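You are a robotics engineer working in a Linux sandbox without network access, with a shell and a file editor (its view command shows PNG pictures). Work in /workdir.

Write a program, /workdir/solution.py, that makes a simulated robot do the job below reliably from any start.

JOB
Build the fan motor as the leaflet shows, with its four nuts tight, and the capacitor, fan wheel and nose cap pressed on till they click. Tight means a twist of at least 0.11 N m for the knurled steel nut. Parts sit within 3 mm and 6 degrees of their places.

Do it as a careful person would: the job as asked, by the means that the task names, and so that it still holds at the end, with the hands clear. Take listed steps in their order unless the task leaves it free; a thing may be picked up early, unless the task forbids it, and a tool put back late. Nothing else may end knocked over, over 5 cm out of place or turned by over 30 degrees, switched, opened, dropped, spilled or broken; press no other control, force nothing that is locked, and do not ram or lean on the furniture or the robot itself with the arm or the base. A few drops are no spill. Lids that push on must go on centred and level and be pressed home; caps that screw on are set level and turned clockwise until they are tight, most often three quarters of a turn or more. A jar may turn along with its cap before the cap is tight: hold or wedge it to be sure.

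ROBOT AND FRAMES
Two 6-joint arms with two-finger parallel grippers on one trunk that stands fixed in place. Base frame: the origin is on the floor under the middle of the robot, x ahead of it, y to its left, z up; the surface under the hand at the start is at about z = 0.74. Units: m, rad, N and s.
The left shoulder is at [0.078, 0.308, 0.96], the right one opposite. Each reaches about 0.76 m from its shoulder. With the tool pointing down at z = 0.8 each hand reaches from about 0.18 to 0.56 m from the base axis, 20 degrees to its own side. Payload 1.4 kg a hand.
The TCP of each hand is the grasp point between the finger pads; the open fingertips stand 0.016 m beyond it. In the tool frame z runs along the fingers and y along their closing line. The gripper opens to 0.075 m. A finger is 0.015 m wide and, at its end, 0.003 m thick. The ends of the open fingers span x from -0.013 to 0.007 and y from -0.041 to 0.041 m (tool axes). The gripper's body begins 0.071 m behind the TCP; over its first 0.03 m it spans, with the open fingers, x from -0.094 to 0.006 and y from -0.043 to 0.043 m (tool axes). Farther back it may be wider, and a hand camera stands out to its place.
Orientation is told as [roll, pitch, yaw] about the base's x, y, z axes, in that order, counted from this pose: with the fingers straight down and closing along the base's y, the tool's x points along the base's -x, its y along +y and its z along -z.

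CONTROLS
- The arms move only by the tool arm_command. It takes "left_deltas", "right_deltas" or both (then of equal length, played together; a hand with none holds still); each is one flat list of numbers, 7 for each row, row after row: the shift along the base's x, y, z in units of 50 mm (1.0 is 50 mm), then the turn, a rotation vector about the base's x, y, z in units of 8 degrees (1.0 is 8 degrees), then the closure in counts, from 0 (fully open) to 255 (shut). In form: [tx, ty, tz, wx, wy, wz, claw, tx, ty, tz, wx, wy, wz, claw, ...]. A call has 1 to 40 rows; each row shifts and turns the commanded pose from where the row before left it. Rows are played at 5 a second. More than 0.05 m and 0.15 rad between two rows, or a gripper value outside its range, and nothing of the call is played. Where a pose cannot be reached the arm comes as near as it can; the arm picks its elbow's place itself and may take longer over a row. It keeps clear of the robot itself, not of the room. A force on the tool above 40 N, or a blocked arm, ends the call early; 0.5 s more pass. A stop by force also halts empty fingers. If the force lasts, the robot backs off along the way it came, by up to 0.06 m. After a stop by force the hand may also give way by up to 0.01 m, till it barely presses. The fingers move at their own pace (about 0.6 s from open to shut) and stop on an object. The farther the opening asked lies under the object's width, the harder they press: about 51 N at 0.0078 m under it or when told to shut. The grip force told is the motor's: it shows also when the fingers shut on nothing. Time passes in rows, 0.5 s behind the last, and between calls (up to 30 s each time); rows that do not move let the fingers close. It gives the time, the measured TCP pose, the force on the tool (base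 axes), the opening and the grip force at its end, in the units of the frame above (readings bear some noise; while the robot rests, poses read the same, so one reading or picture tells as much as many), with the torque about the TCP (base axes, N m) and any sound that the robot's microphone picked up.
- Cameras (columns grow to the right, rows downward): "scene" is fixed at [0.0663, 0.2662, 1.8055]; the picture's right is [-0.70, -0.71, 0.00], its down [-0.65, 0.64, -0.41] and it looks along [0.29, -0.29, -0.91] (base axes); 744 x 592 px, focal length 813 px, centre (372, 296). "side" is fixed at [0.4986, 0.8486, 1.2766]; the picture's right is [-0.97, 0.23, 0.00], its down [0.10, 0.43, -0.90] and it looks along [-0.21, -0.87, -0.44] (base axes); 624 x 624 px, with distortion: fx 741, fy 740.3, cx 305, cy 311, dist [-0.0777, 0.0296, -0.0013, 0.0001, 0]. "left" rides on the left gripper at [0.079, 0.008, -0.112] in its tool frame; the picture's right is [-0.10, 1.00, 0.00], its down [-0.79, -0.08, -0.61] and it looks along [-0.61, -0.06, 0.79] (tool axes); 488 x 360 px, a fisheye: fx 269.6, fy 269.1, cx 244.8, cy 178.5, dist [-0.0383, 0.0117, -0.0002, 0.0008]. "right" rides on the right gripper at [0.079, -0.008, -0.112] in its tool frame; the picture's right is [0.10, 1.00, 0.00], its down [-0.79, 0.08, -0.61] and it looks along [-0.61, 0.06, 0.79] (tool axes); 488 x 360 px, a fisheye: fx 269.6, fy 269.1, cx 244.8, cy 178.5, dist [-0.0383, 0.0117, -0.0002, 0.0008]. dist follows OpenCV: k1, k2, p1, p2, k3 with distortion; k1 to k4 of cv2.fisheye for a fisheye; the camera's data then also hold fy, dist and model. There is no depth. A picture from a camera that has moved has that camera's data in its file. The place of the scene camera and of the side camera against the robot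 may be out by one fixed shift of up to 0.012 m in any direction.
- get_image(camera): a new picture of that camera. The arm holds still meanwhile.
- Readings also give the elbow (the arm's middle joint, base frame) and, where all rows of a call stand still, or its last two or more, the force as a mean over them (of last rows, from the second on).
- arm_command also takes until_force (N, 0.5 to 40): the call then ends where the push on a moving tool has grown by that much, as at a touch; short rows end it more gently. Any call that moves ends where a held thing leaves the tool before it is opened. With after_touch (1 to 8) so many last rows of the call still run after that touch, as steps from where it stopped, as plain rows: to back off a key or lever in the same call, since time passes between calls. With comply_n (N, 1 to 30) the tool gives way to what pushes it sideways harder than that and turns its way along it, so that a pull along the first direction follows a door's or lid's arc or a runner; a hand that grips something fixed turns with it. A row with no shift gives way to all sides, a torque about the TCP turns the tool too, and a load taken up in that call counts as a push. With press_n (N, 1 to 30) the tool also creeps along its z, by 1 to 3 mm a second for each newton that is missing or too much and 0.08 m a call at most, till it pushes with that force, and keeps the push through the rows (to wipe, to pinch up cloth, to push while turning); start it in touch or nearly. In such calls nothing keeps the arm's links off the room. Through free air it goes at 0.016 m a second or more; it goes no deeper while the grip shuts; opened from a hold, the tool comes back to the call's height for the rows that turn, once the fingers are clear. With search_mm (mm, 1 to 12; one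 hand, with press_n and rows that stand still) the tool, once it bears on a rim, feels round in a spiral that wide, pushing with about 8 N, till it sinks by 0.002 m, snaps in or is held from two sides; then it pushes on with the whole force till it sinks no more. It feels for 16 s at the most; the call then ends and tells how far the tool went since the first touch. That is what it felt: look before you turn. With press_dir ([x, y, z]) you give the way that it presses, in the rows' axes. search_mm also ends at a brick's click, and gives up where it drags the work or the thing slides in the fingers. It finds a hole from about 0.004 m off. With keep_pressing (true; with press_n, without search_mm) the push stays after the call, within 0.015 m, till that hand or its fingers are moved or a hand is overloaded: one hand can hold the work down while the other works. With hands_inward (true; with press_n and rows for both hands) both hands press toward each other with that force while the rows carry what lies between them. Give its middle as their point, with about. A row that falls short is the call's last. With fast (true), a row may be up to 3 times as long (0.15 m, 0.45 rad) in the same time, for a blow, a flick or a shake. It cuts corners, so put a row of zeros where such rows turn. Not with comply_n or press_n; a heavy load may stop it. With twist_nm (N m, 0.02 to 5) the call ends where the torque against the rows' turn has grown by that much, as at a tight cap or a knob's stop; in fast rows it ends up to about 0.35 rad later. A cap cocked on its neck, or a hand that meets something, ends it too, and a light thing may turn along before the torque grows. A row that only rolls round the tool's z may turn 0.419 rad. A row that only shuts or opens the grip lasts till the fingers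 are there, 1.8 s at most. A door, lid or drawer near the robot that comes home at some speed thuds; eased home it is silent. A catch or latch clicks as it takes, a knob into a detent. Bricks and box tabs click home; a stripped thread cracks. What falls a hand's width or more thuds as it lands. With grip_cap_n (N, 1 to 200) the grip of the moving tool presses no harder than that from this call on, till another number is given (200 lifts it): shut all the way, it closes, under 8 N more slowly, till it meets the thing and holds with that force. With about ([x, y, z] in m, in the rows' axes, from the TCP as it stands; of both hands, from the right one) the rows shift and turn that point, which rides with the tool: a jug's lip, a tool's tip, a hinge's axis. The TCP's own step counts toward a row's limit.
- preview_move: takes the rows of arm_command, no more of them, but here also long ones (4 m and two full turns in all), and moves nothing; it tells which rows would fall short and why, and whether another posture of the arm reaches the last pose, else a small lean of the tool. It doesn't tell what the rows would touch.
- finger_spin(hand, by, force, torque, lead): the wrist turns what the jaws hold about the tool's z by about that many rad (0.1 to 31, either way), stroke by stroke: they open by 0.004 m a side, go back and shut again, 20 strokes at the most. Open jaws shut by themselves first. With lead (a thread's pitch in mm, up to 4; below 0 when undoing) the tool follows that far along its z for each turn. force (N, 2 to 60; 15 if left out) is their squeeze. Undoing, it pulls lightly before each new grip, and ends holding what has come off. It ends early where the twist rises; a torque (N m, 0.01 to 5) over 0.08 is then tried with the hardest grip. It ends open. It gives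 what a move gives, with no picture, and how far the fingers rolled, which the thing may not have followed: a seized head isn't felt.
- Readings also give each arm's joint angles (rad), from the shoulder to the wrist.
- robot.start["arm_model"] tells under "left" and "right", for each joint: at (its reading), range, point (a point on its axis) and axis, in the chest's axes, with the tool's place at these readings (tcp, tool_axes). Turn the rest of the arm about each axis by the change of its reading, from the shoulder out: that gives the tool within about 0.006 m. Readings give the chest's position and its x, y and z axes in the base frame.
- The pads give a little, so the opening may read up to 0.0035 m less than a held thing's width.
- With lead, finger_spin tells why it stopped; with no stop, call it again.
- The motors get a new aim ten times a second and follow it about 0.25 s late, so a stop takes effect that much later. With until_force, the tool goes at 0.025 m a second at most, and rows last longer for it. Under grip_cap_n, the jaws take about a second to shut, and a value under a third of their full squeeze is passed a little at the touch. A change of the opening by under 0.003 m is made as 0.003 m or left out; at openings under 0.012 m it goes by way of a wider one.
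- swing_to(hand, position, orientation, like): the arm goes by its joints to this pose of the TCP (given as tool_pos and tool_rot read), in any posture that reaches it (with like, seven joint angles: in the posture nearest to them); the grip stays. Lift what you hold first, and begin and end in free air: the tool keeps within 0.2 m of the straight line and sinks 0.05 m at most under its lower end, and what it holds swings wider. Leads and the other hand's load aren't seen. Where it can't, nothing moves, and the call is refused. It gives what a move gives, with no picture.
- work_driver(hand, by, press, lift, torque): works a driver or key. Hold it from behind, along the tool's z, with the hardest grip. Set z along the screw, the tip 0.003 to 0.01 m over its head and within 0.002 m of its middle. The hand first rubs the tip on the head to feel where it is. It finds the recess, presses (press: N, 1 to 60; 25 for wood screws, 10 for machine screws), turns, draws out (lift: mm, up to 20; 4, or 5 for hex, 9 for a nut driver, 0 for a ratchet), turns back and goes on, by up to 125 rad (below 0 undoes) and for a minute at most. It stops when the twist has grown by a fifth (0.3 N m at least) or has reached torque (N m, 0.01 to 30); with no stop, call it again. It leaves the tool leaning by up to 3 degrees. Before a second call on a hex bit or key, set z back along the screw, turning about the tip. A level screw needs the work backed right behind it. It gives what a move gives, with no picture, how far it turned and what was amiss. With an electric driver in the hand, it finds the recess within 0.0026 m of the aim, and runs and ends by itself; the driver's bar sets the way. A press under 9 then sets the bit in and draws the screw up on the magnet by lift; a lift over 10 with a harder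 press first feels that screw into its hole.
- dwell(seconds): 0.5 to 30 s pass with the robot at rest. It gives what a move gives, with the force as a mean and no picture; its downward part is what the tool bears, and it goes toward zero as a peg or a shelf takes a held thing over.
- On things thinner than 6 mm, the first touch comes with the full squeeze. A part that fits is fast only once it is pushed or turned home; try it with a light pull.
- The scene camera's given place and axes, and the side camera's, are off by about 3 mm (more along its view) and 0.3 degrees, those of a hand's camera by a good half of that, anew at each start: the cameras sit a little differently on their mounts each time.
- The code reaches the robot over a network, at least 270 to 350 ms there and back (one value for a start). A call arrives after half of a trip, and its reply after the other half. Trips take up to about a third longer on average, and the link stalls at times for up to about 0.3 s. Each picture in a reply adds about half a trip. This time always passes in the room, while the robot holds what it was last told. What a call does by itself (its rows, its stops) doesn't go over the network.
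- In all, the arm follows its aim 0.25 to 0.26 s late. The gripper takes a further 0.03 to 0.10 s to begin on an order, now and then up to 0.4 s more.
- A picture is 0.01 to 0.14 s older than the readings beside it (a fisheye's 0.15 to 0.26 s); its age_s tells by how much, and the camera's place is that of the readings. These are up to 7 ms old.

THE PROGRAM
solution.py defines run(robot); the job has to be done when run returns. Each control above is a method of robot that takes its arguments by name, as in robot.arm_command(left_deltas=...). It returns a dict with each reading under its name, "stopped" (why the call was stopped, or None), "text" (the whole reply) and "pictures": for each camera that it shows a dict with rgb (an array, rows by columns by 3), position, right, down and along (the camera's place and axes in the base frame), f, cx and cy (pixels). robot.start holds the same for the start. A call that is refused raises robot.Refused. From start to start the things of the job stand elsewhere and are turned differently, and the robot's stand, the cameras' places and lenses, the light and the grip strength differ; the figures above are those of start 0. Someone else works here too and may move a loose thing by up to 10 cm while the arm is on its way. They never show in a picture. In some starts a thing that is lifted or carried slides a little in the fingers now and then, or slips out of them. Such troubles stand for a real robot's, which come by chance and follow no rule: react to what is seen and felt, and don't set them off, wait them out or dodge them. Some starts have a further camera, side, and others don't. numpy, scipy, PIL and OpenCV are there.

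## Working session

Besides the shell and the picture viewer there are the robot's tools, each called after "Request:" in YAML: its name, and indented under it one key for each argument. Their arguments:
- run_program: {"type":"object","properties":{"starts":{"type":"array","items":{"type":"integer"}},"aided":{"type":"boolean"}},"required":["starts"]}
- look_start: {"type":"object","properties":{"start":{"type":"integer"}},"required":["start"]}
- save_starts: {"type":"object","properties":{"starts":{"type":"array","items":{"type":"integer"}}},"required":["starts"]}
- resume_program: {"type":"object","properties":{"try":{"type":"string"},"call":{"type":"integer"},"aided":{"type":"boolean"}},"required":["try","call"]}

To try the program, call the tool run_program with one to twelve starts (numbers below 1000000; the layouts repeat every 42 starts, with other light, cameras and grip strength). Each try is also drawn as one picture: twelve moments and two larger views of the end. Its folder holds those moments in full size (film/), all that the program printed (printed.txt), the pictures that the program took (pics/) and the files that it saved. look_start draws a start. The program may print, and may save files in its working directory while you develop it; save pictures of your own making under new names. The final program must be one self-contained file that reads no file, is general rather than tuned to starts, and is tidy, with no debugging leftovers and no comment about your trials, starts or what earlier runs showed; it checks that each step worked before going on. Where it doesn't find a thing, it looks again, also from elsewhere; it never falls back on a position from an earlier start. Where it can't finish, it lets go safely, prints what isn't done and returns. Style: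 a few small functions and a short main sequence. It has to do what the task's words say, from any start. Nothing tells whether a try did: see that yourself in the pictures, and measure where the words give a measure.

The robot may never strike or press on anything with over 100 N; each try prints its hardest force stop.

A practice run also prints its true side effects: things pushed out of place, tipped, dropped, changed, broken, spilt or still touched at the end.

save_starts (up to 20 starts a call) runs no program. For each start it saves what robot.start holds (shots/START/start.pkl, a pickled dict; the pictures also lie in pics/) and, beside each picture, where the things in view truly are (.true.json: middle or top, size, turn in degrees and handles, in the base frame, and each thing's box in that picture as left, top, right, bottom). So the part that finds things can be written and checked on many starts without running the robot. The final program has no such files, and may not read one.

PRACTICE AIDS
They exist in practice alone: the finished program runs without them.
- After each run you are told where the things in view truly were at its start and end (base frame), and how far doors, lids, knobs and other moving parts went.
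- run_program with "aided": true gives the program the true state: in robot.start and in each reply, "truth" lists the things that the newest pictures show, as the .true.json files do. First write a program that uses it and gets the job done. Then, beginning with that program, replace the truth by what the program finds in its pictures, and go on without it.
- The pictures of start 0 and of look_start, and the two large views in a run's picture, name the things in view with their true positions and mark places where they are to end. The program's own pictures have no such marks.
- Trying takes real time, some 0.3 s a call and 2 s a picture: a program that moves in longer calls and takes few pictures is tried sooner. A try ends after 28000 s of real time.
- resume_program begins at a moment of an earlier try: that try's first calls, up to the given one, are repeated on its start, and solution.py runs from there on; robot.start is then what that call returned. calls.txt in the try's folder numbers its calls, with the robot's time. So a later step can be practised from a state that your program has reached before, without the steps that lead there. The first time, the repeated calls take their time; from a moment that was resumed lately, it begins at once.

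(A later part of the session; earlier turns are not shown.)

```bash
cd /workdir && cat src/a_head.py src/d_parts.py src/e_chain.py src/f_arm.py
```

```text
"""Builds the fan motor of the leaflet with two arms, guided by their hand cameras.

All places are in the bench frame: its origin lies on the mat under the motor's shaft, x points
away from the robot, y to its left, z up. Sizes of parts are written in mm, all else is in m and rad.
"""
import itertools
from collections import namedtuple
from contextlib import suppress

import cv2
import numpy as np
from scipy.spatial import ConvexHull
from scipy.spatial.distance import cdist
from scipy.spatial.transform import Rotation

MM, DEG = 1e-3, np.pi / 180
X, Y, Z = np.eye(3)
RANDOM = np.random.default_rng(0)


class Trouble(Exception):
    """A step did not work."""


# ---------------------------------------------------------------- poses

def frame(shift=(0, 0, 0), turn=(0, 0, 0)):
    """The 4 x 4 pose with this shift and this rotation vector."""
    pose = np.eye(4)
    pose[:3, :3], pose[:3, 3] = cv2.Rodrigues(np.array(turn, float))[0], shift
    return pose


inv = np.linalg.inv


def carry(pose, points):
    return np.asarray(points) @ pose[:3, :3].T + pose[:3, 3]


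def rotvec(pose):
    return Rotation.from_matrix(pose[:3, :3]).as_rotvec()


def twist(step, centre):
    """The motion that turns by step[3:] about a centre and shifts by step[:3]."""
    return frame(centre + step[:3], step[3:]) @ frame(-centre)


def raised(poses, height):
    return frame(Z * height) @ poses


def gap_between(goal, pose):
    """The shift and the turn that take pose to goal."""
    return np.r_[goal[:3, 3] - pose[:3, 3], rotvec(goal @ inv(pose))]


def skew(v):
    return np.cross(np.eye(3), v)


def unit(v):
    return v / (np.linalg.norm(v, axis=-1, keepdims=True) + 1e-12)


def size(v):
    return float(np.linalg.norm(v))


def spread(across, up, tilt, spin):
    """The covariance of a pose, from its doubts in mm and degrees."""
    return np.diag(np.square([across * MM, across * MM, up * MM, tilt * DEG, tilt * DEG, spin * DEG]))


# ---------------------------------------------------------------- the bench, the hand and the parts

def slab(xs, zs, ys, key):
    """A body with a four-cornered side view."""
    return Solid([(x, y, z) for x, z in zip(xs, zs) for y in ys], key)


def finger(side):
    stations = [(16, 1.9, -5.5), (5, 4, -15), (-10, 6.5, -24.5), (-25, 12.4, -33.6), (-40, 18.7, -60), (-51, 23.1, -94),
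                (-71, 24, -94)]
    return [Solid([(x, y, z) for z, thick, front in pair for x in (7, front) for y in (0, side * thick)],
                  DARK if pair[1][0] > -45 else UNSEEN) for pair in zip(stations, stations[1:])]


def blade(angle):
    corners = [(r, side * half, z) for r, half in ((11, 8.4), (74.3, 30.9)) for side in (-1, 1) for z in (-0.6, 0.6)]
    return Solid(carry(frame((0, 0, 8), Z * angle) @ frame(turn=X * 12.5 * DEG), corners), TEAL)


STUDS = [(21, -30), (-21, 30), (21, 30), (-21, -30)]
MAT = (-194.5, 114.2), (-408, 389)
TABLE = -0.011
BENCH = [
    box(*MAT, (-11, -1), NOT_GREEN), box((-230, 400), (-900, 430), (-40, -11), UNSEEN),
    slab((135.7, 136.7, 280.3, 281.3), (-11, -11, 254, 254), (-222.7, 202.9), LIGHT),
    box((150, 350), (215, 420), (-11, 110), UNSEEN), box((150, 350), (-520, -235), (-11, 110), UNSEEN),
    box((-61.5, -18.5), (-165.5, -144.5), (0, 7.2), DARK),
    rod(13.9, 0, 14.2, WOOD, (-60, 250)), rod(11, 0, 8, WOOD, (-10, 140)), rod(12, 0, 5, WOOD, (10, -315)),
    *[box((s * 42, s * 50.3), ys, (0, 6.6), WOOD) for s in (-1, 1) for ys in ((-84, -65.5), (31.5, 50))],
    *[box((s * 21.7, s * 40.3), ys, (0, 6.6), WOOD) for s in (-1, 1) for ys in ((-94.1, -85.8), (51.8, 60.1))],
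]
BASE = [
    box((-41, 41), (-85, 51), (0, 9), PLAIN), box((-40.5, -27.5), (-20, 20), (9, 9.1), LIGHT),
    rod(13, 9, 17, PLAIN), disc(9, 17, PLAIN),
    box((-21.4, 21.4), (-78.4, -57.6), (9, 25), PLAIN), box((-18.8, 18.8), (-75.8, -60.2), (24.98, 25.02), DARK),
    *[lathe([(5.9, 9), (5.2, 35.8)], PLAIN, at) for at in STUDS], *[rod(2.12, 35.8, 82, PLAIN, at) for at in STUDS],
]
TRUNK = [box((-82, 163), (-433, 433), (794, 857), UNSEEN), rod(45, 857, 1800, UNSEEN),  # in the robot's frame
         *[rod(55, 857, 1020, UNSEEN, (65, y)) for y in (-300, 300)]]
FINGERS = {side: finger(side) for side in (-1, 1)}
PALM = [box((-94, 8), (-48, 48), (-104, -66), UNSEEN), rod(34, -200, -104, UNSEEN, (-44, 0))]
CAMERA = [box((70, 102), (-24, 24), (-139, -105), UNSEEN), box((-10, 70), (-12, 12), (-134, -118), UNSEEN)]
MOUNTS = {"left": frame((0.0790, 0.0078, -0.1119), (-0.4963, -0.5475, 1.6016)),
          "right": frame((0.0790, -0.0077, -0.1134), (-0.5333, -0.4839, 1.4154))}
ROUND = 24


def hand(opening):
    """The gripper's bodies in the tool frame."""
    return [(FINGERS[side], frame(Y * side * opening / 2)) for side in (-1, 1)] + [(PALM, np.eye(4))]


class Kind:
    """A sort of part, modelled upright with its origin under its middle.

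    tint: its colour where the mat's is a grey of 150. grips: width, height and closing axis (None if
    round) of each place to hold it by. seats: where such parts belong in the motor. depth: their way
    down from the first touch. drop: how far above its seat one is let go. turns: how many turns about
    its axis look alike. tilts: how it can rest. stages: how it may be set down for a new grip.
    """

    def __init__(self, name, solids, tint, grips, seats, depth, drop=0, turns=ROUND, tilts=(0, 90), stages=None):
        self.name, self.solids, self.tint, self.turns, self.tilts = name, solids, tint, turns, tilts
        self.stages = stages or tilts[:2]
        self.grips = [(width * MM, height * MM, axis) for width, height, axis in grips]
        self.seats, self.depth, self.drop = [frame(np.array(seat) * MM) for seat in seats], depth * MM, drop * MM
        self.corners = np.vstack([solid.corners for solid in solids])
        self.radius, self.height = np.linalg.norm(self.corners[:, :2], axis=1).max(), self.corners[:, 2].max()
        self.middle = max(solids, key=lambda solid: solid.volume).centre


BUSH = Kind("bronze bush", [lathe([(7.7, 0), (7.7, 15), (7.1, 16)], WOOD), disc(4.5, 16, DARK)], (125, 88, 40),
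            [(15.5, 14, None)], [(0, 0, 10)], 7, 2)
FELT = Kind("felt ring", [rod(15.4, 0, 5.5, PLAIN), disc(8.8, 5.5, DARK)], (175, 168, 125),
            [(30.5, 4, None)], [(0, 0, 18)], 8, 3, tilts=(0,))
CAPACITOR = Kind("capacitor", [box((-18, 18), (-7.1, 7.1), (7, 33), DARK)]
                 + [box((x - 3.1, x + 3.1), (-0.4, 0.4), (0, 7), LIGHT) for x in (-10, 10)], (42, 42, 46),
                 [(36, 25, X), (14.2, 27, Y)], [(0, -68, 10)], 15, turns=2, tilts=(0, 70, 90, 110), stages=(90,))
CORE = Kind("core", [box((-28.9, 28.9), (-37.9, 37.9), (9, 27), PLAIN), rod(27, 27, 36, WOOD), rod(27, 0, 9, WOOD),
                     disc(18.9, 36, PLAIN)] + [disc(2.9, 27, DARK, at) for at in STUDS], (130, 65, 28),
            [(58, 20, X), (54, 34, None)], [(0, 0, 27)], 46, 1, turns=2, tilts=(0,))
ROTOR = Kind("rotor", [rod(3.9, 0, 92, PLAIN), rod(2.9, 92, 123.5, PLAIN), rod(6.9, 14, 22, PLAIN),
                       lathe([(14.5, 22), (16.5, 24.5), (16.5, 43), (14.5, 45.5)], PLAIN)], None,
             [(7.8, 84, None)], [(0, 0, 12)], 51, 1, stages=(90,))
SLEEVE = Kind("sleeve", [rod(5.9, 0, 17.7, DARK), disc(2.6, 17.7, DARK)], (34, 34, 37),
              [(11.8, 14, None)], [(*at, 54) for at in STUDS], 28, 2)
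COLLAR = Kind("red collar", [rod(7.1, 0, 13, RED), disc(4.3, 13, DARK)], (125, 40, 38),
              [(14.2, 9, None)], [(0, 0, 56)], 79.5, 5)
PLATE = Kind("bearing plate", [box((-29, 29), (-38, 38), (0, 3.3), PLAIN), rod(10.7, 3.3, 15.6, PLAIN), disc(7.2, 15.6, WOOD),
                               disc(4.4, 15.65, DARK)] + [disc(2.85, 3.3, DARK, at) for at in STUDS], None,
             [(21.4, 11.5, None)], [(0, 0, 72)], 63.5, 1, turns=2, tilts=(0,))
NUT = Kind("nut", [rod(7.6, 2.4, 13.7, PLAIN), rod(5.5, 0, 2.4, PLAIN), disc(2.4, 13.7, DARK), disc(2.4, 0, DARK)], None,
           [(15, 8, None)], [(*at, 76) for at in STUDS], 6, tilts=(0, 90, 180))
FAN = Kind("fan wheel", [rod(15.6, 0, 26, TEAL), disc(2.9, 26, DARK)] + [blade((k * 120 - 90) * DEG) for k in range(3)],
           (61, 151, 166), [(31, 20, None)], [(0, 0, 103)], 32.5, turns=3, tilts=(0,))
NOSE = Kind("nose cap", [lathe([(11.8, 0), (11.8, 8), (10.9, 13), (8.6, 17.3), (5, 20.3), (1, 21.5)], PLAIN),
                         disc(2.9, 0, DARK)], None, [(23, 8, None)], [(0, 0, 129)], 6.5, tilts=(0, 90, 180))
STEPS = [BUSH, CAPACITOR, FELT, CORE, ROTOR, COLLAR, SLEEVE, PLATE, NUT, FAN, NOSE]


class Part:
    """One part and where it is. seat is its place in the motor once it is there."""

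    def __init__(self, kind, pose):
        self.kind, self.pose, self.seat = kind, pose, None

    @property
    def body(self):
        return self.kind.solids, self.pose

    @property
    def middle(self):
        return carry(self.pose, self.kind.middle)


class Obstacles:
    """Bodies gathered so that their distance from others is quickly found."""

    def __init__(self, bodies):
        placed = [(solid, pose) for solids, pose in bodies for solid in solids if solid.bulky]
        self.planes = [solid.planes @ inv(pose) for solid, pose in placed]
        self.centres = np.array([carry(pose, solid.centre) for solid, pose in placed])
        self.radii = np.array([solid.radius for solid, _ in placed])
        self.points = np.vstack([carry(pose, solid.points) for solid, pose in placed])

    def gaps(self, points):
        near = cdist(self.centres, points) < self.radii[:, None] + 0.02
        return [(points[near[k]] @ self.planes[k][:, :3].T + self.planes[k][:, 3]).max(1).min()
                for k in np.flatnonzero(near.any(1))]

    def gaps_to(self, other, pose):
        """The gaps, up to 2 cm, between these solids and the other ones, were those at this pose."""
        return np.minimum([0.02] + self.gaps(carry(pose, other.points)) + other.gaps(carry(inv(pose), self.points)), 0.02)


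# ---------------------------------------------------------------- an arm's joints

LINKS = [frame(shift) for shift in ((0, 0, 0), (0.02, 0, 0), (0, 0, 0.264), (0.245, 0, 0.06), (0.074, 0, 0), (0, 0, 0))]
AXES = np.array([Z, Y, Y, Y, Z, X])
FLANGE = frame((0.1663, 0, -0.044), Y * np.pi / 2)
LIMITS = np.array([(-2.0, 2.0), (-1.5, 2.0), (-1.15, 1.46), (-1.52, 1.52), (-1.5, 1.5), (-2.04, 2.04)])
MASSES = np.array([0, 0, 1.2, 0.75, 0.55, 0.35, 0.6])  # lumped at the joints and in the hand, kg


def chain(angles):
    """The poses of the six joints and of the tool, seen from the shoulder."""
    poses = [np.eye(4)]
    for link, axis, angle in zip(LINKS, AXES, angles):
        poses.append(poses[-1] @ link @ frame(turn=axis * angle))
    return np.array(poses[1:] + [poses[-1] @ FLANGE])


def angles_for(tools):
    """The joint angles that give these tool poses."""
    wrists = tools @ inv(FLANGE)
    yaw = np.arctan2(wrists[..., 1, 3], wrists[..., 0, 3])
    cos, sin = np.cos(yaw)[..., None], np.sin(yaw)[..., None]
    x, y, z = cos * wrists[..., 0, :] + sin * wrists[..., 1, :], cos * wrists[..., 1, :] - sin * wrists[..., 0, :], wrists[..., 2, :]
    pitch, swing = np.arctan2(-z[..., 0], x[..., 0]), np.arcsin(np.clip(y[..., 0], -1, 1))
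    out, up = x[..., 3] - 0.02 - 0.074 * np.cos(pitch), z[..., 3] + 0.074 * np.sin(pitch)
    upper, lower = size(LINKS[2][:3, 3]), size(LINKS[3][:3, 3])
    bend = np.arccos(np.clip((out ** 2 + up ** 2 - upper ** 2 - lower ** 2) / (2 * upper * lower), -1, 1))
    shoulder = np.arctan2(out, up) - np.arctan2(lower * np.sin(bend), upper + lower * np.cos(bend))
    elbow = bend - np.arctan2(0.245, 0.06)
    return np.stack([yaw, shoulder, elbow, pitch - shoulder - elbow, swing, np.arctan2(-y[..., 2], y[..., 1])], -1)


def leeway(angles):
    """How far the joints stay from their limits."""
    return np.minimum(angles - LIMITS[:, 0], LIMITS[:, 1] - angles).min(-1)


def weight_torques(angles):
    poses = chain(angles)
    places = np.vstack([poses[:6, :3, 3], carry(poses[6], (-0.04, 0, -0.09))])
    return np.array([np.cross(MASSES[k:] @ (places[k:] - places[k]), -9.81 * Z) @ poses[k, :3, :3] @ AXES[k]
                     for k in range(6)])


# ---------------------------------------------------------------- an arm that learns its own errors

DOWN = np.diag([-1.0, 1.0, -1.0, 1.0])
WIDEST = 0.0752
ERRORS = np.array([
    (0.025, 0.025, 0.006, 0.015, 0.015, 0.02),  # the robot's stand against the bench
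    (0.015, 0.015, 0.02, 0.045, 0.045, 0.035),  # the joints' zeros
    (1e-5, 0.001, 0.001, 0.008, 0.02, 1e-5),  # their give under the arm's weight, per N m
    (0.001, 0.001, 0.001, 0.003, 0.003, 0.003),  # the hand against the last joint
    (0.0025, 0.001, 0.0012, 0.002, 0.002, 0.002),  # play, which changes as the joints move
]).ravel()
PLAY = np.array([0.006, 0.05, 0.05, 0.08, 0.08, 0.08])  # the travel over which it changes


class Arm:
    """One arm. Readings and aims are in the robot's frame, tool poses in the bench frame."""

    def __init__(self, robot, side):
        self.robot, self.side, self.mount = robot, side, MOUNTS[side]
        self.shoulder = frame((0.06, 0.3 if side == "left" else -0.3, 0.96))
        self.stand, self.errors, self.doubt = np.eye(4), np.zeros(30), np.diag(ERRORS ** 2)
        self.claw, self.part, self.hold, self.angles, self.clicked = 0, None, None, None, False
        self.read(robot.start)
        self.aim, self.lead = self.reading, np.zeros(6)
        fingers = Fit([View(robot.start["pictures"][side], self.mount, [])], hand(self.opening), spread(1.5, 1.5, 0.2, 0.2),
                      self.mount[:3, 3])
        self.mount = inv(fingers.motion) @ self.mount

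    def read(self, reply):
        self.reading = frame(reply[self.side + "_tool_pos"])
        self.reading[:3, :3] = Rotation.from_euler("xyz", reply[self.side + "_tool_rot"]).as_matrix() @ DOWN[:3, :3]
        self.opening, self.reply = reply[self.side + "_finger_gap"], reply
        angles = angles_for(inv(self.shoulder) @ self.reading)
        if self.angles is not None:
            self.forget(np.maximum(np.abs(angles - self.angles) - 0.001, 0) / PLAY)
        self.angles = angles

    def forget(self, share):
        """Makes the play in the joints uncertain again."""
        keep = np.r_[np.ones(24), np.exp(-share * np.ones(6))]
        self.errors = self.errors * keep
        self.doubt = self.doubt * np.outer(keep, keep) + np.diag((1 - keep ** 2) * ERRORS ** 2)

    def tool_at(self, angles, errors=None):
        """Where the tool truly is at these readings of the joints."""
        stand, zero, give, flange, play = (self.errors if errors is None else errors).reshape(5, 6)
        bent = chain(angles + zero + play + give * weight_torques(angles))[6]
        return frame(stand[:3], stand[3:]) @ self.stand @ self.shoulder @ bent @ frame(flange[:3], flange[3:])

    def angles_to(self, tools, near=None):
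        """The readings of the joints at which the tool truly has these poses."""
        stand, zero, give, flange, play = self.errors.reshape(5, 6)
        bent = angles_for(inv(self.footing @ self.shoulder) @ tools @ inv(frame(flange[:3], flange[3:])))
        return bent - zero - play - give * weight_torques(bent - zero if near is None else near)

    @property
    def footing(self):
        return frame(self.errors[:3], self.errors[3:6]) @ self.stand

    @property
    def tool(self):
        return self.tool_at(self.angles)

    def riders(self):
        """The bodies that move with the tool, in its frame."""
        return hand(self.opening) + [(CAMERA, np.eye(4))] + self.load()

    def load(self):
        return [(self.part.kind.solids, self.hold)] if self.part else []

    def view(self, picture=None):
        picture = picture or self.robot.get_image(camera=self.side)["pictures"][self.side]
        riders = [(solids, inv(self.mount) @ pose) for solids, pose in hand(self.opening)]
        return View(picture, self.tool @ self.mount, riders)

    def locate(self, view, bodies, others=(), tries=400):
        """Fits known bodies to the view; gives the fit and the errors of the arm that follow from it."""
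        tool = self.tool
        slopes = np.array([gap_between(self.tool_at(self.angles, self.errors + 1e-5 * e), tool)
                           for e in np.eye(30)]).T * 1e5
        doubt = slopes @ self.doubt @ slopes.T
        wide = 2 * doubt + spread(0.5, 0.5, 0.15, 0.15)
        fit = Fit([view], bodies, wide, tool[:3, 3], others, tries)
        gain = self.doubt @ slopes.T @ inv(np.eye(6) + fit.info @ (doubt + spread(0.1, 0.1, 0.05, 0.05)))
        pull = (fit.info + inv(wide)) @ gap_between(inv(fit.motion) @ tool, tool)
        return fit, (self.errors + gain @ pull, self.doubt - gain @ fit.info @ slopes @ self.doubt)

    def play(self, aims):
        """Plays rows through these aims."""
        rows = []
        for aim in aims:
            step = gap_between(aim, self.aim)
            count = int(max(size(step[:3]) / 0.049, size(step[3:]) / 0.149)) + 1
            rows += [[*step[:3] / 0.05 / count, *step[3:] / (8 * DEG) / count, self.claw]] * count
            self.aim = aim
        for first in range(0, len(rows), 40):
            deltas = [float(value) for row in rows[first:first + 40] for value in row]
            self.read(self.robot.arm_command(**{self.side + "_deltas": deltas}))
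            self.clicked |= any(sound in str(self.reply.get("heard")) for sound in ("snap", "click"))
            if self.reply["stopped"]:
                break
        if stop := self.reply["stopped"] or size((self.aim - self.reading)[:3, 3]) > 0.04 and "fell short":
            self.rest()
            raise Trouble("the %s arm %s" % (self.side, stop))

    def rest(self):
        """Sets the aim where the tool is, so that the arm no longer pushes."""
        aim, self.lead = self.reading, np.zeros(6)
        turn = Rotation.from_matrix(aim[:3, :3] @ DOWN[:3, :3]).as_euler("xyz")
        with suppress(self.robot.Refused):
            self.read(self.robot.swing_to(hand=self.side, position=aim[:3, 3].tolist(), orientation=turn.tolist(),
                                          like=list(self.reply[self.side + "_joint angles"])))
        self.aim = aim

    def aim_for(self, angles):
        return self.shoulder @ chain(angles + self.lead)[6]

    def aims_through(self, stops, speed):
        """Aims along a path through these joint angles."""
        aims, last = [], angles_for(inv(self.shoulder) @ self.aim) - self.lead
        for stop in stops:
            fine = [self.aim_for(last + (stop - last) * k / 8) for k in range(9)]
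            steps = np.array([gap_between(b, a) for a, b in zip(fine, fine[1:])]).reshape(8, 2, 3)
            count = int(8 * (np.linalg.norm(steps, axis=2) / (speed / 5, 0.145)).max()) + 1
            aims += [self.aim_for(last + (stop - last) * (k + 1) / count) for k in range(count)]
            last = stop
        return aims

    def go(self, *goals, speed=0.07):
        """Moves the tool along straight lines through some poses."""
        stops, last = [], self.tool
        for goal in goals:
            step = gap_between(goal, last)
            count = int(size(step[:3]) / 0.025 + size(step[3:]) / 0.29) + 1
            stops += [self.angles_to(twist(step * (k + 1) / count, last[:3, 3]) @ last) for k in range(count)]
            last = goal
        if leeway(np.array(stops)).min() < 0:
            raise Trouble("a place is out of reach")
        self.play(self.aims_through(stops, speed))

    def learn(self, goal, share):
        """Makes the aim lead the tool by a share of what it lacks to a pose."""
        self.lead = self.lead + share * (self.angles_to(goal) - self.angles)

    def settle(self, goal, within, tries=3):
        """Comes down on a pose in free air. Always from above, since the joints stick where they reverse."""
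        for _ in range(tries):
            self.go(raised(goal, 0.008), raised(goal, 0.008), goal, speed=0.025)
            miss = gap_between(goal, self.tool)
            self.learn(goal, 0.9 if size(miss[:3]) > 2 * MM else 0.5)
            if size(miss[:2]) < within and abs(miss[2]) < 1.5 * MM:
                return
        if size(miss[:3]) > 4 * MM:
            raise Trouble("the arm does not get there")

    def grip(self, opening):
        """Opens or shuts the fingers."""
        self.claw = round(255 * float(np.clip(1 - opening / WIDEST, 0, 1)))
        self.play([self.aim])

    def feel(self, name):
        return np.array(self.reply[self.side + "_" + name])
```

```bash
cd /workdir && cat src/g_cell.py src/h_plan.py
```

```text
# ---------------------------------------------------------------- the work place

EXTREMES = np.array([(0.102, y, -0.105, 1) for y in (-0.024, 0.024)] + [(-0.094, 0, -0.051, 1)])


def hand_poses(point, headings, leans):
    """Tool poses at a point, for all these headings and forward leans of the fingers."""
    return np.array([frame(point, Z * heading) @ frame(turn=-Y * lean) @ DOWN for heading in headings for lean in leans])


def strain(arm, tools, lean=22 * DEG):
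    """How awkward these tool poses are for the arm; infinite where it cannot take them."""
    angles = arm.angles_to(tools, near=arm.angles)
    room, tilt = leeway(angles), np.arccos(np.clip(-tools[..., 2, 2], -1, 1))
    cost = (np.maximum(0.3 - room, 0) / 0.15) ** 2 + ((tilt - lean) / (20 * DEG)) ** 2 + angles ** 2 @ (0.3, 0, 0, 0, 0.5, 0.2)
    extremes = np.swapaxes(tools @ EXTREMES.T, -1, -2)
    return np.where((room > 0.04) & (extremes[..., 2] > floor_at(extremes)).all(-1), cost, np.inf)


class Cell:
    """The robot at its bench, with all that is known about the parts."""

    def __init__(self, robot):
        self.robot, self.arms = robot, [Arm(robot, side) for side in MOUNTS]
        self.parts, self.motor, self.turns = [], np.eye(4), itertools.cycle((0, 0.9, -0.9))

    def built(self, but=None):
        seated = [p for p in self.parts if p.seat is not None and p is not but]
        return [(BASE, self.motor)] + [(p.kind.solids, self.motor @ p.seat) for p in seated]

    def loose(self):
        return [p for p in self.parts if p.seat is None and all(p is not arm.part for arm in self.arms)]

    def bodies(self, but=None):
        return [(BENCH, np.eye(4))] + self.built(but) + [p.body for p in self.loose() if p is not but]

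    def room(self, arm, but=None):
        """All that stands still."""
        return self.bodies(but) + [(TRUNK, arm.footing)]

    def other(self, arm):
        return self.arms[arm is self.arms[0]]

    def find_bench(self):
        """Finds the bench in front of the robot, in the first pictures."""
        for arm in self.arms:
            found = []
            for x, y in itertools.product(np.arange(0.30, 0.65, 0.08), np.arange(-0.25, 0.1, 0.08)):
                arm.stand = frame((-x, -y, -0.74 + TABLE))
                fit, state = arm.locate(arm.view(self.robot.start["pictures"][arm.side]), self.bodies())
                found.append((fit.quality * min(fit.count, 300), arm.stand, state))
            _, arm.stand, (arm.errors, arm.doubt) = max(found, key=lambda f: f[0])
            arm.rest()

    def look(self, arm):
        """Takes a picture and learns from it where the hand is."""
        view = arm.view()
        others = [p.body for p in self.loose()] + [(s, arm.tool @ p) for s, p in arm.load()]
        fit, state = arm.locate(view, [(BENCH, np.eye(4))] + self.built(), others)
        if fit.quality > 0.3:
            arm.errors, arm.doubt = state
            view.pose = arm.tool @ arm.mount
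        return view

    def find_motor(self, arm, view):
        """Follows the motor within the play of its jig."""
        others = [p.body for p in self.loose()] + [(s, arm.tool @ p) for s, p in arm.load()]
        fit = Fit([view], self.built(), spread(0.5, 0.01, 0.01, 0.3), self.motor[:3, 3], others, 30)
        log('   motor q %.2f n %d'%(fit.quality,fit.count),six(fit.step),six(gap_between(self.motor,np.eye(4))))
        if fit.quality > 0.2:
            self.motor = fit.motion @ self.motor

    def travel(self, arm, goal):
        """Takes the hand to a pose, over all that is in the way."""
        self.park(self.other(arm))
        self.cross(arm, goal)

    def cross(self, arm, goal):
        start, other, riders = arm.tool, self.other(arm), Obstacles(arm.riders())
        world = Obstacles(self.room(arm) + [(solids, other.tool @ pose) for solids, pose in other.riders()])
        ends = [world.gaps_to(riders, pose).min() for pose in (start, goal)]
        wanted = min(0.015, min(ends) - MM)
        level = max(start[2, 3], goal[2, 3])
        if size(goal[:2, 3] - start[:2, 3]) > 0.06:
            tallest = max([0.04] + [carry(p.pose, p.kind.corners)[:, 2].max() for p in self.loose()])
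            level = max(level, tallest + 0.025 + start[2, 3] - carry(start, riders.points)[:, 2].min())
        best = (-np.inf, None)
        for top in level + np.arange(0, 0.2, 0.025):
            up, down = ([arm.angles_to(raised(pose, h)) for h in np.linspace(0, top - pose[2, 3], 2 + int((top - pose[2, 3]) / 0.04))]
                        for pose in (start, goal))
            stops = np.clip(up[1:] + down[::-1], LIMITS[:, 0] + 0.02, LIMITS[:, 1] - 0.02)
            way = np.vstack([np.linspace(a, b, 2 + int(size(b - a) / 0.06))[1:] for a, b in zip([arm.angles, *stops], stops)])
            best = max(best, (min(world.gaps_to(riders, arm.tool_at(q)).min() for q in way), stops), key=lambda b: b[0])
            if best[0] >= wanted:
                break
        log('   cross ends',np.round(np.array(ends)*1000,1),'way %.1f top %.3f'%(best[0]*1000,top))
        if best[0] < min(wanted, 2 * MM) or ends[1] < 0:
            raise Trouble("there is no free way")
        arm.play(arm.aims_through(best[1], 0.14))

    def park(self, arm):
        side = np.sign(arm.shoulder[1, 3])
        goal = arm.footing @ hand_poses((0.27, side * 0.44, 1.0), [side * 0.5], [0.15])[0]
        if size(goal[:3, 3] - arm.tool[:3, 3]) > 0.03:
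            self.cross(arm, goal)

    def look_at(self, point, turn):
        """A view down on a point from a safe height; with turn, from one side."""
        tools = hand_poses(point, np.arange(-12, 12) * 15 * DEG, np.arange(-10, 45, 5) * DEG)
        sight = tools[:, :3, :3] @ (-0.31, 0, 0.95)
        eye = tools[:, :3, :3] @ (0.079, 0, -0.112)
        tools[:, :3, 3] += sight * (np.maximum(0.18 + eye[:, 2:], 0.1) - point[2]) / sight[:, 2:] - eye
        best = (np.inf, None, None)
        for arm in self.arms:
            world, riders = Obstacles(self.room(arm)), Obstacles(arm.riders())
            cost = strain(arm, tools, 0) + (arm.angles_to(tools, arm.angles)[:, 5] - turn) ** 2
            for k in np.argsort(cost)[:40]:
                if cost[k] < best[0] and world.gaps_to(riders, tools[k]).min() > 0.019:
                    best = (cost[k], arm, tools[k])
        if best[1] is None:
            raise Trouble("no hand can look there")
        self.travel(*best[1:])
        return self.look(best[1])

    def survey(self):
        """Looks over the whole bench, each time from another side, for all parts that are not in the motor."""
        rows = zip((0.32, 0.17, 0.02, -0.13, -0.28, -0.43), itertools.cycle([(-0.15, 0.03), (0.03, -0.15)]))
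        turn = next(self.turns)
        views = [self.look_at(np.array([x, y, 0]), turn) for y, xs in rows for x in xs]
        self.parts = [p for p in self.parts if p.seat is not None]
        for kind in PLATE, FELT, FAN, CORE, BUSH, COLLAR, SLEEVE, CAPACITOR, ROTOR, NUT, NOSE:
            count = len(kind.seats) - sum(p.kind is kind for p in self.parts)
            if count:
                self.parts += seek(views, kind, count, self.room(self.arms[0]))
        log_survey(self,views)

    def find_again(self, part):
        """Looks for a part round the place where it was last seen."""
        views = [self.look_at(part.middle * (1, 1, 0), turn) for turn in (-0.6, 0.6)]
        self.parts.remove(part)
        self.parts = seek(views, part.kind, 1, self.room(self.arms[0])) + self.parts
        log_found(self,views,part)

    def find(self, kind):
        """A loose part of this kind."""
        for _ in range(3):
            for part in self.loose():
                if part.kind is kind:
                    return part
            self.survey()
        raise Trouble("no %s is to be seen" % kind.name)


# ---------------------------------------------------------------- choosing a grasp and a way

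LEANS = np.array([frame(turn=-Y * lean * DEG) for lean in range(-35, 56, 5)])
TIPS = np.array([(0.007, 0, 0.016), (-0.0055, 0, 0.016)])
PINCH = np.array([-0.001, 0, 0.009])
SPARE = (0.012, 0.006)  # how much wider than a part the fingers open to take it and to let it go
Move = namedtuple("Move", "cost arm width hold goal", defaults=(np.inf, None, None, None, None))


def spun(pose, turns):
    """The poses that look like this one."""
    return np.array([pose @ frame(turn=Z * k * 2 * np.pi / turns) for k in range(turns)])


def grasps(kind, pose):
    """The tool poses that grip a part, and the widths between the fingers."""
    tools, widths = [], []
    for width, height, axis in kind.grips:
        if axis is None and abs(pose[2, 2]) > 0.8:
            axes = spun(pose, ROUND)[:, :3, 1]
        else:
            axes = np.outer((1, -1), unit(np.cross(pose[:3, 2], Z)) if axis is None else pose[:3, :3] @ axis)
        for across in axes[np.abs(axes[:, 2]) < 0.3]:
            upright, back = np.eye(4), unit(np.cross(Z, across))
            upright[:3, :3] = np.c_[back, across, np.cross(back, across)]
            leaning = upright @ LEANS
            rise = (leaning[:, 2, :3] @ (PINCH - TIPS).T).max(1, keepdims=True) - 0.0055
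            leaning[:, :3, 3] = carry(pose, Z * height) - leaning[:, :3, :3] @ PINCH + Z * rise
            tools, widths = tools + list(leaning), widths + [width] * len(LEANS)
    return np.array(tools).reshape(-1, 4, 4), widths


def crowding(world, bodies, poses):
    """A cost that grows as the bodies, at these poses, come near to things; infinite where they touch."""
    cost = 0
    for pose in poses:
        gaps = world.gaps_to(bodies, pose)
        if gaps.min() < 0.3 * MM:
            return np.inf
        cost += 3 * np.exp(-gaps / (1.5 * MM)).sum() + np.exp(-gaps.min() / (5 * MM))
    return cost / len(poses)


def open_hand(opening):
    return Obstacles(hand(opening) + [(CAMERA, np.eye(4))])


class Planner:
    """Weighs the ways to get one part to its seat."""

    def __init__(self, cell, part):
        self.cell, self.part, self.kind, self.memory = cell, part, part.kind, {}
        self.world = Obstacles(cell.room(cell.arms[0], but=part))
        self.hands = {width + spare: open_hand(width + spare) for width, _, _ in self.kind.grips for spare in SPARE}

    def crowded(self, tools, opening):
        key = (opening, (np.array(tools) * 1e4 + 0.37).round().astype(int).tobytes())
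        if key not in self.memory:
            self.memory[key] = crowding(self.world, self.hands[opening], tools)
        return self.memory[key]

    def best(self, pose, goals, extras, turns=(0,)):
        """The best move from a pose to one of some goals, which have extra costs. There the part has to be free to turn."""
        best, kind, itself = Move(), self.kind, Obstacles([(self.kind.solids, pose)])
        picks, widths = grasps(kind, pose)
        places = np.array([goals[:, None] @ frame(turn=Z * turn) @ inv(pose) @ picks for turn in turns])
        for arm in self.cell.arms:
            costs = strain(arm, picks) + strain(arm, raised(picks, 0.03)) + extras[:, None]
            able = np.isfinite(costs)
            costs[able] += strain(arm, places[:, able]).mean(0) + strain(arm, raised(places[0, able], kind.depth + 0.02))
            taking = {}
            for g, k in zip(*np.unravel_index(np.argsort(costs, axis=None), costs.shape)):
                if costs[g, k] >= best.cost:
                    break
                if costs[g, k] + taking.get(k, 0) >= best.cost:
                    continue
                cost = costs[g, k] + self.crowded([*places[:, g, k], raised(places[0, g, k], 0.015)], widths[k] + SPARE[1])
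                if cost < best.cost and k not in taking:
                    way, opening = [picks[k], raised(picks[k], 0.015)], widths[k] + SPARE[0]
                    taking[k] = crowding(itself, self.hands[opening], way) + self.crowded(way, opening)
                if cost + taking.get(k, 0) < best.cost:
                    best = Move(cost + taking[k], arm, widths[k], inv(picks[k]) @ pose, goals[g])
        return best

    def free_spots(self):
        """A few places on the mat, far apart, with room to set the part down."""
        spots = np.mgrid[-0.15:0.08:0.02, -0.3:0.3:0.02, 0:1].reshape(3, -1).T
        points = self.world.points[(self.world.points[:, 2] > 0) & (self.world.points[:, 2] < 0.15)]
        room = cdist(spots[:, :2], points[:, :2]).min(1) - self.kind.radius
        chosen = []
        while room.max() > 0.015 and len(chosen) < 7:
            chosen.append(spots[np.argmax(np.minimum(room, 0.05) - 0.05 * np.abs(spots[:, 1]) - (room <= 0.015))])
            room[np.linalg.norm(spots - chosen[-1], axis=1) < 0.075] = 0
        return chosen

    def stages(self, tilt, onward):
        """Poses in which to let go of the part so that it comes to rest with a tilt; with the costs from there on."""
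        kind, goals, extras = self.kind, [], []
        slips = {0: 0, 20: 3, -20: 3} if kind.turns == ROUND and kind not in (FELT, ROTOR) else {0: 0}
        for spot in self.free_spots():
            cost = None
            for yaw in range(0, 360, 30 if tilt or kind.turns < ROUND else 15):
                if cost is None or tilt or kind.turns < ROUND:
                    cost = onward(resting(kind, spot, tilt, yaw)).cost + 5
                goals += [resting(kind, spot, tilt + slip, yaw) for slip in slips]
                extras += [cost + extra for extra in slips.values()]
        return np.array(goals).reshape(-1, 4, 4), np.array(extras)

    def next_move(self, seat):
        """The move to the seat; or, where that is awkward, to a place from which it is easier. Tells which it is."""
        kind = self.kind
        seats = raised(self.cell.motor @ spun(seat, kind.turns), kind.drop)
        ways = [lambda pose: self.best(pose, seats, np.zeros(len(seats)), (0, -0.4, -0.8) if kind is NUT else (0,))]
        move = direct = ways[0](self.part.pose)
        for tilt in kind.stages:
            if move.cost < 10 * len(ways):
                break
            goals, extras = self.stages(tilt, lambda pose: min((way(pose) for way in ways), key=lambda m: m.cost))
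            ways.append(lambda pose, goals=goals, extras=extras: self.best(pose, goals, extras))
            move = min(move, ways[-1](self.part.pose), key=lambda m: m.cost)
        if move.arm is None:
            raise Trouble("no hand can take the %s to its place" % kind.name)
        return move, move is direct


def widest_arc(cell, nut):
    """The arm and its tool poses, in clockwise order, for the widest stroke round a nut at its seat."""
    width = NUT.grips[0][0]
    tools = grasps(NUT, cell.motor @ nut.seat)[0].reshape(ROUND, -1, 4, 4)[::-1, 7:]
    world, fingers = Obstacles(cell.room(cell.arms[0], but=nut)), open_hand(width + SPARE[1] + MM)
    strains = np.array([strain(arm, tools) for arm in cell.arms])
    for k in np.argwhere(np.isfinite(strains).any(0)):
        gap = world.gaps_to(fingers, tools[tuple(k)]).min()
        strains[(..., *k)] += np.inf if gap < 1.5 * MM else 4 * np.exp(-gap / (2 * MM))
    arcs = [(strains[a, steps % ROUND, lean].max() + 40 / count, a, lean, steps % ROUND)
            for a, first, lean in np.argwhere(np.isfinite(strains)) for count in range(2, 11)
            for steps in [np.arange(first, first + count + 1)]]
    cost, a, lean, steps = min(arcs, key=lambda arc: arc[0], default=(np.inf,) * 4)
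    if cost == np.inf:
        raise Trouble("no hand has room to turn a nut")
    return cell.arms[a], tools[steps, lean]
```

```bash
cd /workdir && cat src/i_work.py devrun.py build.py
```

```text
# ---------------------------------------------------------------- taking and setting down

class Lost(Trouble):
    """A part is not where it was thought to be."""


def refit(cell, views, part, doubt):
    """Corrects the pose of a part that is not in the motor."""
    fit = Fit(views, [part.body], doubt, part.middle, cell.bodies(but=part))
    log('  refit',part.kind.name,'q %.2f n %d'%(fit.quality,fit.count),six(fit.step))
    if fit.quality > 0.3:
        part.pose = fit.motion @ part.pose
    log_shot(cell,views[-1],part,'%.2f'%fit.quality)
    return fit.quality


def pick(cell, part, move):
    """Takes a part up."""
    arm, kind, views = move.arm, part.kind, []
    top, tilt = carry(part.pose, kind.corners)[:, 2].max(), 1 if kind in (CAPACITOR, FAN) else 0.2
    grasp = part.pose @ inv(move.hold)
    arm.grip(min(arm.opening, move.width + SPARE[0]))
    cell.travel(arm, raised(grasp, max(0.03, top + 0.03 - grasp[2, 3])))
    arm.grip(move.width + SPARE[0])
    for height, doubt in (0.012, 2), (0, 1):
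        if refit(cell, [cell.look(arm)], part, spread(doubt, 0.2, tilt, 2 * doubt)) < 0.25:
            raise Lost("the %s is not where it was" % kind.name)
        arm.settle(raised(part.pose @ inv(move.hold), height), 1.2 * MM)
    arm.grip(move.width - 3.5 * MM if kind is FELT else 0)
    log('  gap %.1f force %.1f'%(arm.opening*1000,arm.feel('grip_force')))
    if not -4.5 * MM < arm.opening - move.width < 2 * MM or arm.feel("grip_force") < 1.5:
        raise Lost("the fingers missed the %s" % kind.name)
    refit(cell, [cell.look(arm)], part, spread(1, 0.2, tilt, 2))
    arm.part, arm.hold, arm.clicked, low = part, inv(arm.tool) @ part.pose, False, arm.tool
    log('  hold off plan',six(gap_between(arm.hold,move.hold)))
    arm.go(raised(low, 0.014))
    if arm.tool[2, 3] < low[2, 3] + 0.003:
        raise Trouble("the %s does not come up" % kind.name)
    arm.go(raised(low, 0.035))
    watch(cell, arm)


def watch(cell, arm):
    """Looks where the hand and the motor are, and whether the part has slid in the fingers."""
    part, view = arm.part, cell.look(arm)
    if arm.opening < min(width for width, _, _ in part.kind.grips) - 4.5 * MM:
        raise Lost("the %s slipped from the fingers" % part.kind.name)
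    if size(arm.tool[:2, 3]) < 0.1:
        cell.find_motor(arm, view)
    part.pose, turn = arm.tool @ arm.hold, np.kron(np.eye(2), arm.tool[:3, :3])
    doubts = [turn @ np.diag(np.square([slide * MM, 0.2 * MM, slide * MM, 0.3 * DEG, 3 * slide * DEG, 0.3 * DEG])) @ turn.T
              + spread(0, slide, 0, 0) for slide in (0.15, 2)]
    firm, slid = (Fit([view], [part.body], doubt, part.middle, cell.bodies(but=part), 100) for doubt in doubts)
    log('  watch firm %.2f n %d'%(firm.quality,firm.count),six(firm.step),'slid %.2f'%slid.quality,six(slid.step))
    fit = slid if slid.quality > 1.3 * firm.quality + 0.05 else firm
    if fit.quality > 0.3:
        part.pose = fit.motion @ part.pose
        arm.hold = inv(arm.tool) @ part.pose
    log_shot(cell,view,part,'%.2f %.2f'%(firm.quality,slid.quality))


def holding(arm, pose, height=0.0):
    """The tool pose that holds the part so high above a pose."""
    return raised(pose @ inv(arm.hold), height)


def height_over(arm, pose):
    return (arm.tool @ arm.hold - pose)[2, 3]


def let_go(arm):
    """Opens the fingers a little and draws the hand up."""
    if arm.part:
        arm.part.pose = arm.tool @ arm.hold
    arm.rest()
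    arm.grip(arm.opening + SPARE[1] + MM)
    arm.part = None
    arm.go(raised(arm.tool, 0.03))


def set_down(cell, arm, pose):
    """Sets the held part down in a free place."""
    cell.travel(arm, holding(arm, pose, 0.03))
    watch(cell, arm)
    arm.settle(holding(arm, pose, 0.008), 2 * MM)
    arm.go(holding(arm, pose, -MM), speed=0.02)
    let_go(arm)


# ---------------------------------------------------------------- putting parts in

NUDGES = np.array([(0, 0), (0, 0), (0.9, 0), (-0.9, 0), (0, 0.8), (0, -0.8), (1.8, 0), (-1.8, 0)]) * MM


def rub(arm, goal):
    """Circles round a tool pose, so that the part finds its hole."""
    circle = np.arange(9) * np.pi / 4
    arm.go(*[frame((0.003 * np.cos(a), 0.003 * np.sin(a), 0)) @ goal for a in circle], goal)


def sink(arm, pose, height):
    """Lowers the held part to a height above a pose; tells whether it got there."""
    goal = holding(arm, pose, height)
    arm.go(goal, speed=0.015)
    log('  sink to %.1f'%(height*1000),six(gap_between(arm.tool@arm.hold,pose)),arm.feel('force'))
    if height_over(arm, pose) > height + 0.003:
        rub(arm, goal)
        log('  rubbed     ',six(gap_between(arm.tool@arm.hold,pose)),arm.feel('force'))
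    lack = height_over(arm, pose) - height
    arm.learn(raised(goal, lack), 0.3)
    return lack < 0.003


def hover(cell, arm, seat, height, nudge):
    """Holds the part at a height over its seat, nudged along and across the line of sight. Gives the pose aimed at."""
    for _ in range(2):
        watch(cell, arm)
        across = unit(arm.tool[:3, 1] * (1, 1, 0))
        pose = frame(nudge @ [np.cross(across, Z), across]) @ cell.motor @ seat
        arm.settle(holding(arm, pose, height), 0.8 * MM, 2)
    log('  hover',nudge*1000,six(gap_between(arm.tool@arm.hold,pose)))
    return pose


def lower(cell, arm, seat, end):
    """Lowers the held part into its seat in short steps. Where it catches, lifts it a little and tries again."""
    level = arm.part.kind.depth
    for nudge in NUDGES:
        pose = hover(cell, arm, seat, level + 0.003, nudge)
        level = min(level, height_over(arm, pose))
        while sink(arm, pose, max(level - 0.006, end)):
            if level - 0.006 <= end:
                return
            level = height_over(arm, pose)
        level = height_over(arm, pose) + 0.5 * MM
        arm.go(raised(arm.tool, 0.01))
    raise Trouble("the %s does not go in" % arm.part.kind.name)


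def press_home(cell, arm, seat):
    """Pushes the held part down till it clicks."""
    pose = cell.motor @ seat
    for depth in np.arange(0, 0.036, 0.002):
        if arm.clicked:
            return
        if arm.feel("force")[2] > 31 or height_over(arm, pose) < -0.008:
            break
        arm.go(holding(arm, pose, -depth))
        log('  press %.0f'%(depth*1000),six(gap_between(arm.tool@arm.hold,pose)),arm.feel('force'),arm.clicked)
    raise Trouble("the %s does not click" % arm.part.kind.name)


def start_nut(cell, arm, seat):
    """Sets the held nut on its stud and turns it into the thread."""
    for nudge in NUDGES:
        pose = hover(cell, arm, seat, NUT.depth + 0.002, nudge)
        arm.go(holding(arm, pose, MM), speed=0.015)
        log('  nut down',six(gap_between(arm.tool@arm.hold,pose)),arm.feel('force'))
        rub(arm, holding(arm, pose, MM))
        watch(cell, arm)
        miss = gap_between(arm.part.pose, cell.motor @ seat)
        log('  nut rubbed',six(miss),arm.feel('force'))
        if size(miss[:2]) < 1.5 * MM and miss[2] < NUT.depth - 0.8 * MM:
            return arm.go(*[holding(arm, pose @ frame(turn=-Z * turn), MM) for turn in (0.4, 0.8)])
        arm.go(raised(arm.tool, 0.01))
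    raise Trouble("a nut does not go on its stud")


def check_seat(cell, arm, part):
    """Makes sure that a part is in its seat; gives how far above it."""
    view, part.pose = cell.look(arm), cell.motor @ part.seat
    cell.find_motor(arm, view)
    lift = 0.0025 * (part.kind is NUT)
    fit = Fit([view], [(part.kind.solids, raised(part.pose, lift))], spread(0.3, 2, 1, 1), part.middle, cell.bodies(but=part))
    log('  seated q %.2f n %d'%(fit.quality,fit.count),six(fit.step))
    log_shot(cell,view,part,'seat %.2f'%fit.quality,fit.motion@raised(part.pose,lift))
    return lift + fit.step[2]


def insert(cell, arm, goal):
    """Puts the held part into the motor."""
    part, kind = arm.part, arm.part.kind
    seat = raised(inv(cell.motor) @ goal, -kind.drop)
    cell.travel(arm, holding(arm, cell.motor @ seat, kind.depth + 0.012))
    if kind is NUT:
        start_nut(cell, arm, seat)
    else:
        lower(cell, arm, seat, kind.drop)
    if kind in (CAPACITOR, FAN, NOSE):
        press_home(cell, arm, seat)
    let_go(arm)
    part.seat = seat
    check_seat(cell, arm, part)


def tighten(cell, nut):
    """Turns a nut down in strokes till it takes well over the torque that counts as tight."""
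    arm, arc = widest_arc(cell, nut)
    width, lift, idle = NUT.grips[0][0], 0.0045, []
    log('  arc',len(arc),tool_txt(arm,arc[0]),tool_txt(arm,arc[-1]))
    arm.grip(width + SPARE[1] + MM)
    cell.travel(arm, raised(arc[0], 0.03))
    cell.look(arm)
    arm.settle(raised(arc[0], 0.018), MM)
    for stroke in range(int(9 * ROUND / (len(arc) - 1))):
        if stroke % 3 == 0:
            lift = check_seat(cell, arm, nut)
            arm.settle(raised(arc[0], lift), MM, 2)
        tools = raised(arc, lift - MM)
        arm.grip(0)
        if arm.opening < width - 4.5 * MM:
            raise Lost("a nut came off its stud")
        arm.go(tools[1])
        twist_now = arm.feel("moment")[2]
        tight = lift < 1.5 * MM and len(idle) > 2 and twist_now > np.median(idle) + 0.14
        idle.append(twist_now)
        arm.go(*tools[2:3 if tight else None])
        log('  stroke',stroke,'lift %.2f'%(lift*1000),'Mz',twist_now,arm.feel('moment')[2],six(gap_between(arm.tool,tools[2 if tight else -1]))[:3],arm.feel('force'),'gap %.1f'%(arm.opening*1000),arm.reply.get('heard',''))
        if tight:
            return let_go(arm)
        arm.grip(width + SPARE[1] + MM)
        arm.go(*raised(arc[-2::-1], lift))
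    raise Trouble("a nut does not get tight")


# ---------------------------------------------------------------- the job

def clear_hands(cell, home):
    """After a mishap: puts what a hand holds back where it came from, and lifts the hands."""
    for arm in cell.arms:
        if arm.part and arm.opening > 0.004:
            arm.rest()
            arm.go(raised(arm.tool, 0.02))
            set_down(cell, arm, home)
        elif arm.tool[2, 3] < 0.17:
            let_go(arm)
        arm.part = None


def install(cell, kind, seat):
    """Gets a part into its seat, by as many moves as that takes."""
    for _ in range(9):
        part = cell.find(kind)
        home = part.pose
        try:
            move, direct = Planner(cell, part).next_move(seat)
            log_move(part,move,direct)
            pick(cell, part, move)
            if direct:
                insert(cell, move.arm, move.goal)
                return tighten(cell, part) if kind is NUT else None
            set_down(cell, move.arm, move.goal)
        except Trouble as trouble:
            print("trying again:", trouble)
            log_trouble(cell,trouble)
            clear_hands(cell, home)
        if part.seat is not None:
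            return
        cell.find_again(part)
    raise Trouble("the %s could not be put in" % kind.name)


def run(robot):
    cell = Cell(robot)
    steps = [(kind, seat) for kind in STEPS for seat in kind.seats]
    try:
        cell.find_bench()
        while steps:
            install(cell, *steps[0])
            steps.pop(0)
    except Trouble as trouble:
        print("stopped:", trouble, "- not done:", ", ".join(kind.name for kind, _ in steps))
    for arm in cell.arms:
        cell.park(arm)
import pickle, time, os, sys, traceback
np.set_printoptions(suppress=True,linewidth=200)
T0=time.time()
class Spy:
    def __init__(s,r,n=0): s._r=r; s.n=n; s.start=r.start; s.Refused=r.Refused; s.t=0
    def __getattr__(s,name):
        f=getattr(s._r,name)
        def g(**k):
            s.n+=1
            try: out=f(**k)
            except s.Refused as e: log('REFUSED',name,str(e)[:200]); raise
            s.t=out.get('time',s.t)
            if out.get('heard'): log('  HEARD',out['heard'],'call',s.n)
            return out
        return g
KINDS={k.name:k for k in STEPS}
def save(cell,name):
    st=dict(n=cell.robot.n,motor=cell.motor,parts=[(p.kind.name,p.pose,p.seat) for p in cell.parts],
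        arms=[{k:(cell.parts.index(v) if k=='part' and v else {a:b for a,b in v.items() if a!='pictures'} if k=='reply' else v) for k,v in a.__dict__.items() if k!='robot'} for a in cell.arms])
    pickle.dump(st,open(f'ck_{name}.pkl','wb')); log('CHECKPOINT',name,'call',cell.robot.n,'t',cell.robot.t,'real',round(time.time()-T0),'cpu',round(time.process_time()))
def load(robot,path):
    st=pickle.load(open(path,'rb')); cell=Cell.__new__(Cell); cell.robot=Spy(robot,st['n']); cell.motor=st['motor']; cell.parts=[]; cell.turns=itertools.cycle((.9,-.9,0))
    for n,pose,seat in st['parts']: p=Part(KINDS[n],pose); p.seat=seat; cell.parts.append(p)
    cell.arms=[]
    for d in st['arms']:
        a=Arm.__new__(Arm); a.__dict__.update(d); a.robot=cell.robot; a.__dict__.setdefault('lead',np.zeros(6)); a.__dict__.setdefault('clicked',False)
        if a.part is not None: a.part=cell.parts[a.part]
        cell.arms.append(a)
    return cell
def tool_txt(arm,T):
    y=T[:3,1]; h=np.arctan2(-y[0],y[1])
    return '%s head %d lean %d q %s'%(arm.side,h/DEG,np.arctan2(T[:2,2]@[np.cos(h),np.sin(h)],-T[2,2])/DEG,arm.angles_to(T).round(1).tolist())
SHOTS=[]; NAME=['x']
LOG=open('log.txt','w') if 'dev' not in globals() else None
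def log(*a):
    if LOG: print(*a,file=LOG,flush=True)
def pose_txt(p): return '%s at %s tilt %d yaw %d'%(p.kind.name,(p.middle*1000).round().tolist(),np.arccos(np.clip(p.pose[2,2],-1,1))/DEG,np.arctan2(p.pose[1,0],p.pose[0,0])/DEG)
def log_move(part,m,direct): log('MOVE','direct' if direct else 'stage','%.1f'%m.cost,pose_txt(part),tool_txt(m.arm,part.pose@inv(m.hold)),'->',tool_txt(m.arm,m.goal@inv(m.hold)),'' if direct else pose_txt(Part(part.kind,m.goal)))
def keep_views(views,name): pickle.dump([({k:(cv2.imencode('.png',x)[1] if k=='rgb' else x) for k,x in v.lens.items()},v.pose,[p for _,p in v.riders]) for v in views],open(name,'wb'))
def log_survey(cell,views):
    for p in cell.loose(): log('  found',pose_txt(p),'q %.2f'%p.q)
    keep_views(views,'views_%d.pkl'%cell.robot.n); save(cell,'survey%d'%cell.robot.n)
def log_found(cell,views,part):
    p=cell.parts[0]; new=p.kind is part.kind and p.seat is None and not hasattr(p,'old'); log('  again',pose_txt(p) if new else 'none','q %.2f'%getattr(p,'q',0))
    for q in cell.parts: q.old=1
    keep_views(views,'views_%d.pkl'%cell.robot.n)
    for v in views: log_shot(cell,v,p if new else part,'again')
def log_trouble(cell,t):
    log('TROUBLE',t,'call',cell.robot.n); save(cell,'trouble%d'%cell.robot.n)
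def log_shot(cell,view,part,text,pose=None):
    if not LOG: return
    pose=part.pose if pose is None else pose; r=max(40,min(80,int(part.kind.radius*1000*2.2)))
    im=draw(view,[[(part.kind.solids,pose)]],100/r,(carry(pose,part.kind.middle),r,r),[]); im=cv2.resize(im,(200,200))
    cv2.putText(im,'%d %s'%(cell.robot.n,text),(3,13),0,.45,(0,255,255),1,cv2.LINE_AA); SHOTS.append(im)
def dump(name='shots.jpg',cols=7):
    if not SHOTS: return
    M=np.zeros(((len(SHOTS)+cols-1)//cols*200,cols*200,3),np.uint8)
    for k,i in enumerate(SHOTS): M[k//cols*200:k//cols*200+200,k%cols*200:k%cols*200+200]=i
    cv2.imwrite(name,M); SHOTS.clear()
def chatty():
    loc=Arm.locate
    def locate(self,*a,**k):
        fit,st=loc(self,*a,**k); log('   look q %.2f n %d'%(fit.quality,fit.count),six(fit.step)); return fit,st
    Arm.locate=locate
def go_on(cell,only=None,stop=None):
    """dev main loop: installs what is not yet seated"""
    for n,(kind,k) in enumerate([(kind,k) for kind in STEPS for k in range(len(kind.seats))]):
        if k<sum(p.kind is kind and p.seat is not None for p in cell.parts) or only and kind not in only: continue
        name='%02d%s'%(n,kind.name.split()[-1]); log('=====',name)
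        try: install(cell,kind,kind.seats[k])
        except Exception as e:
            log('FAILED',traceback.format_exc()); print('FAILED',name,repr(e)); save(cell,'fail'); return
        finally: dump('s_%s.jpg'%name)
        save(cell,name)
        if stop and name.startswith(stop): break
    for arm in cell.arms: cell.park(arm)
    print('done')
def begin(robot):
    cell=Cell(Spy(robot)); cell.find_bench(); chatty(); return cell
import sys,glob
s=''.join(open(f).read() for f in sorted(glob.glob('/workdir/src/*.py')))
for f in sys.argv[1:]: s+='\n'+open(f).read()
open('/workdir/solution.py','w').write(s.rstrip()+'\n'); compile(s,'solution.py','exec')
```

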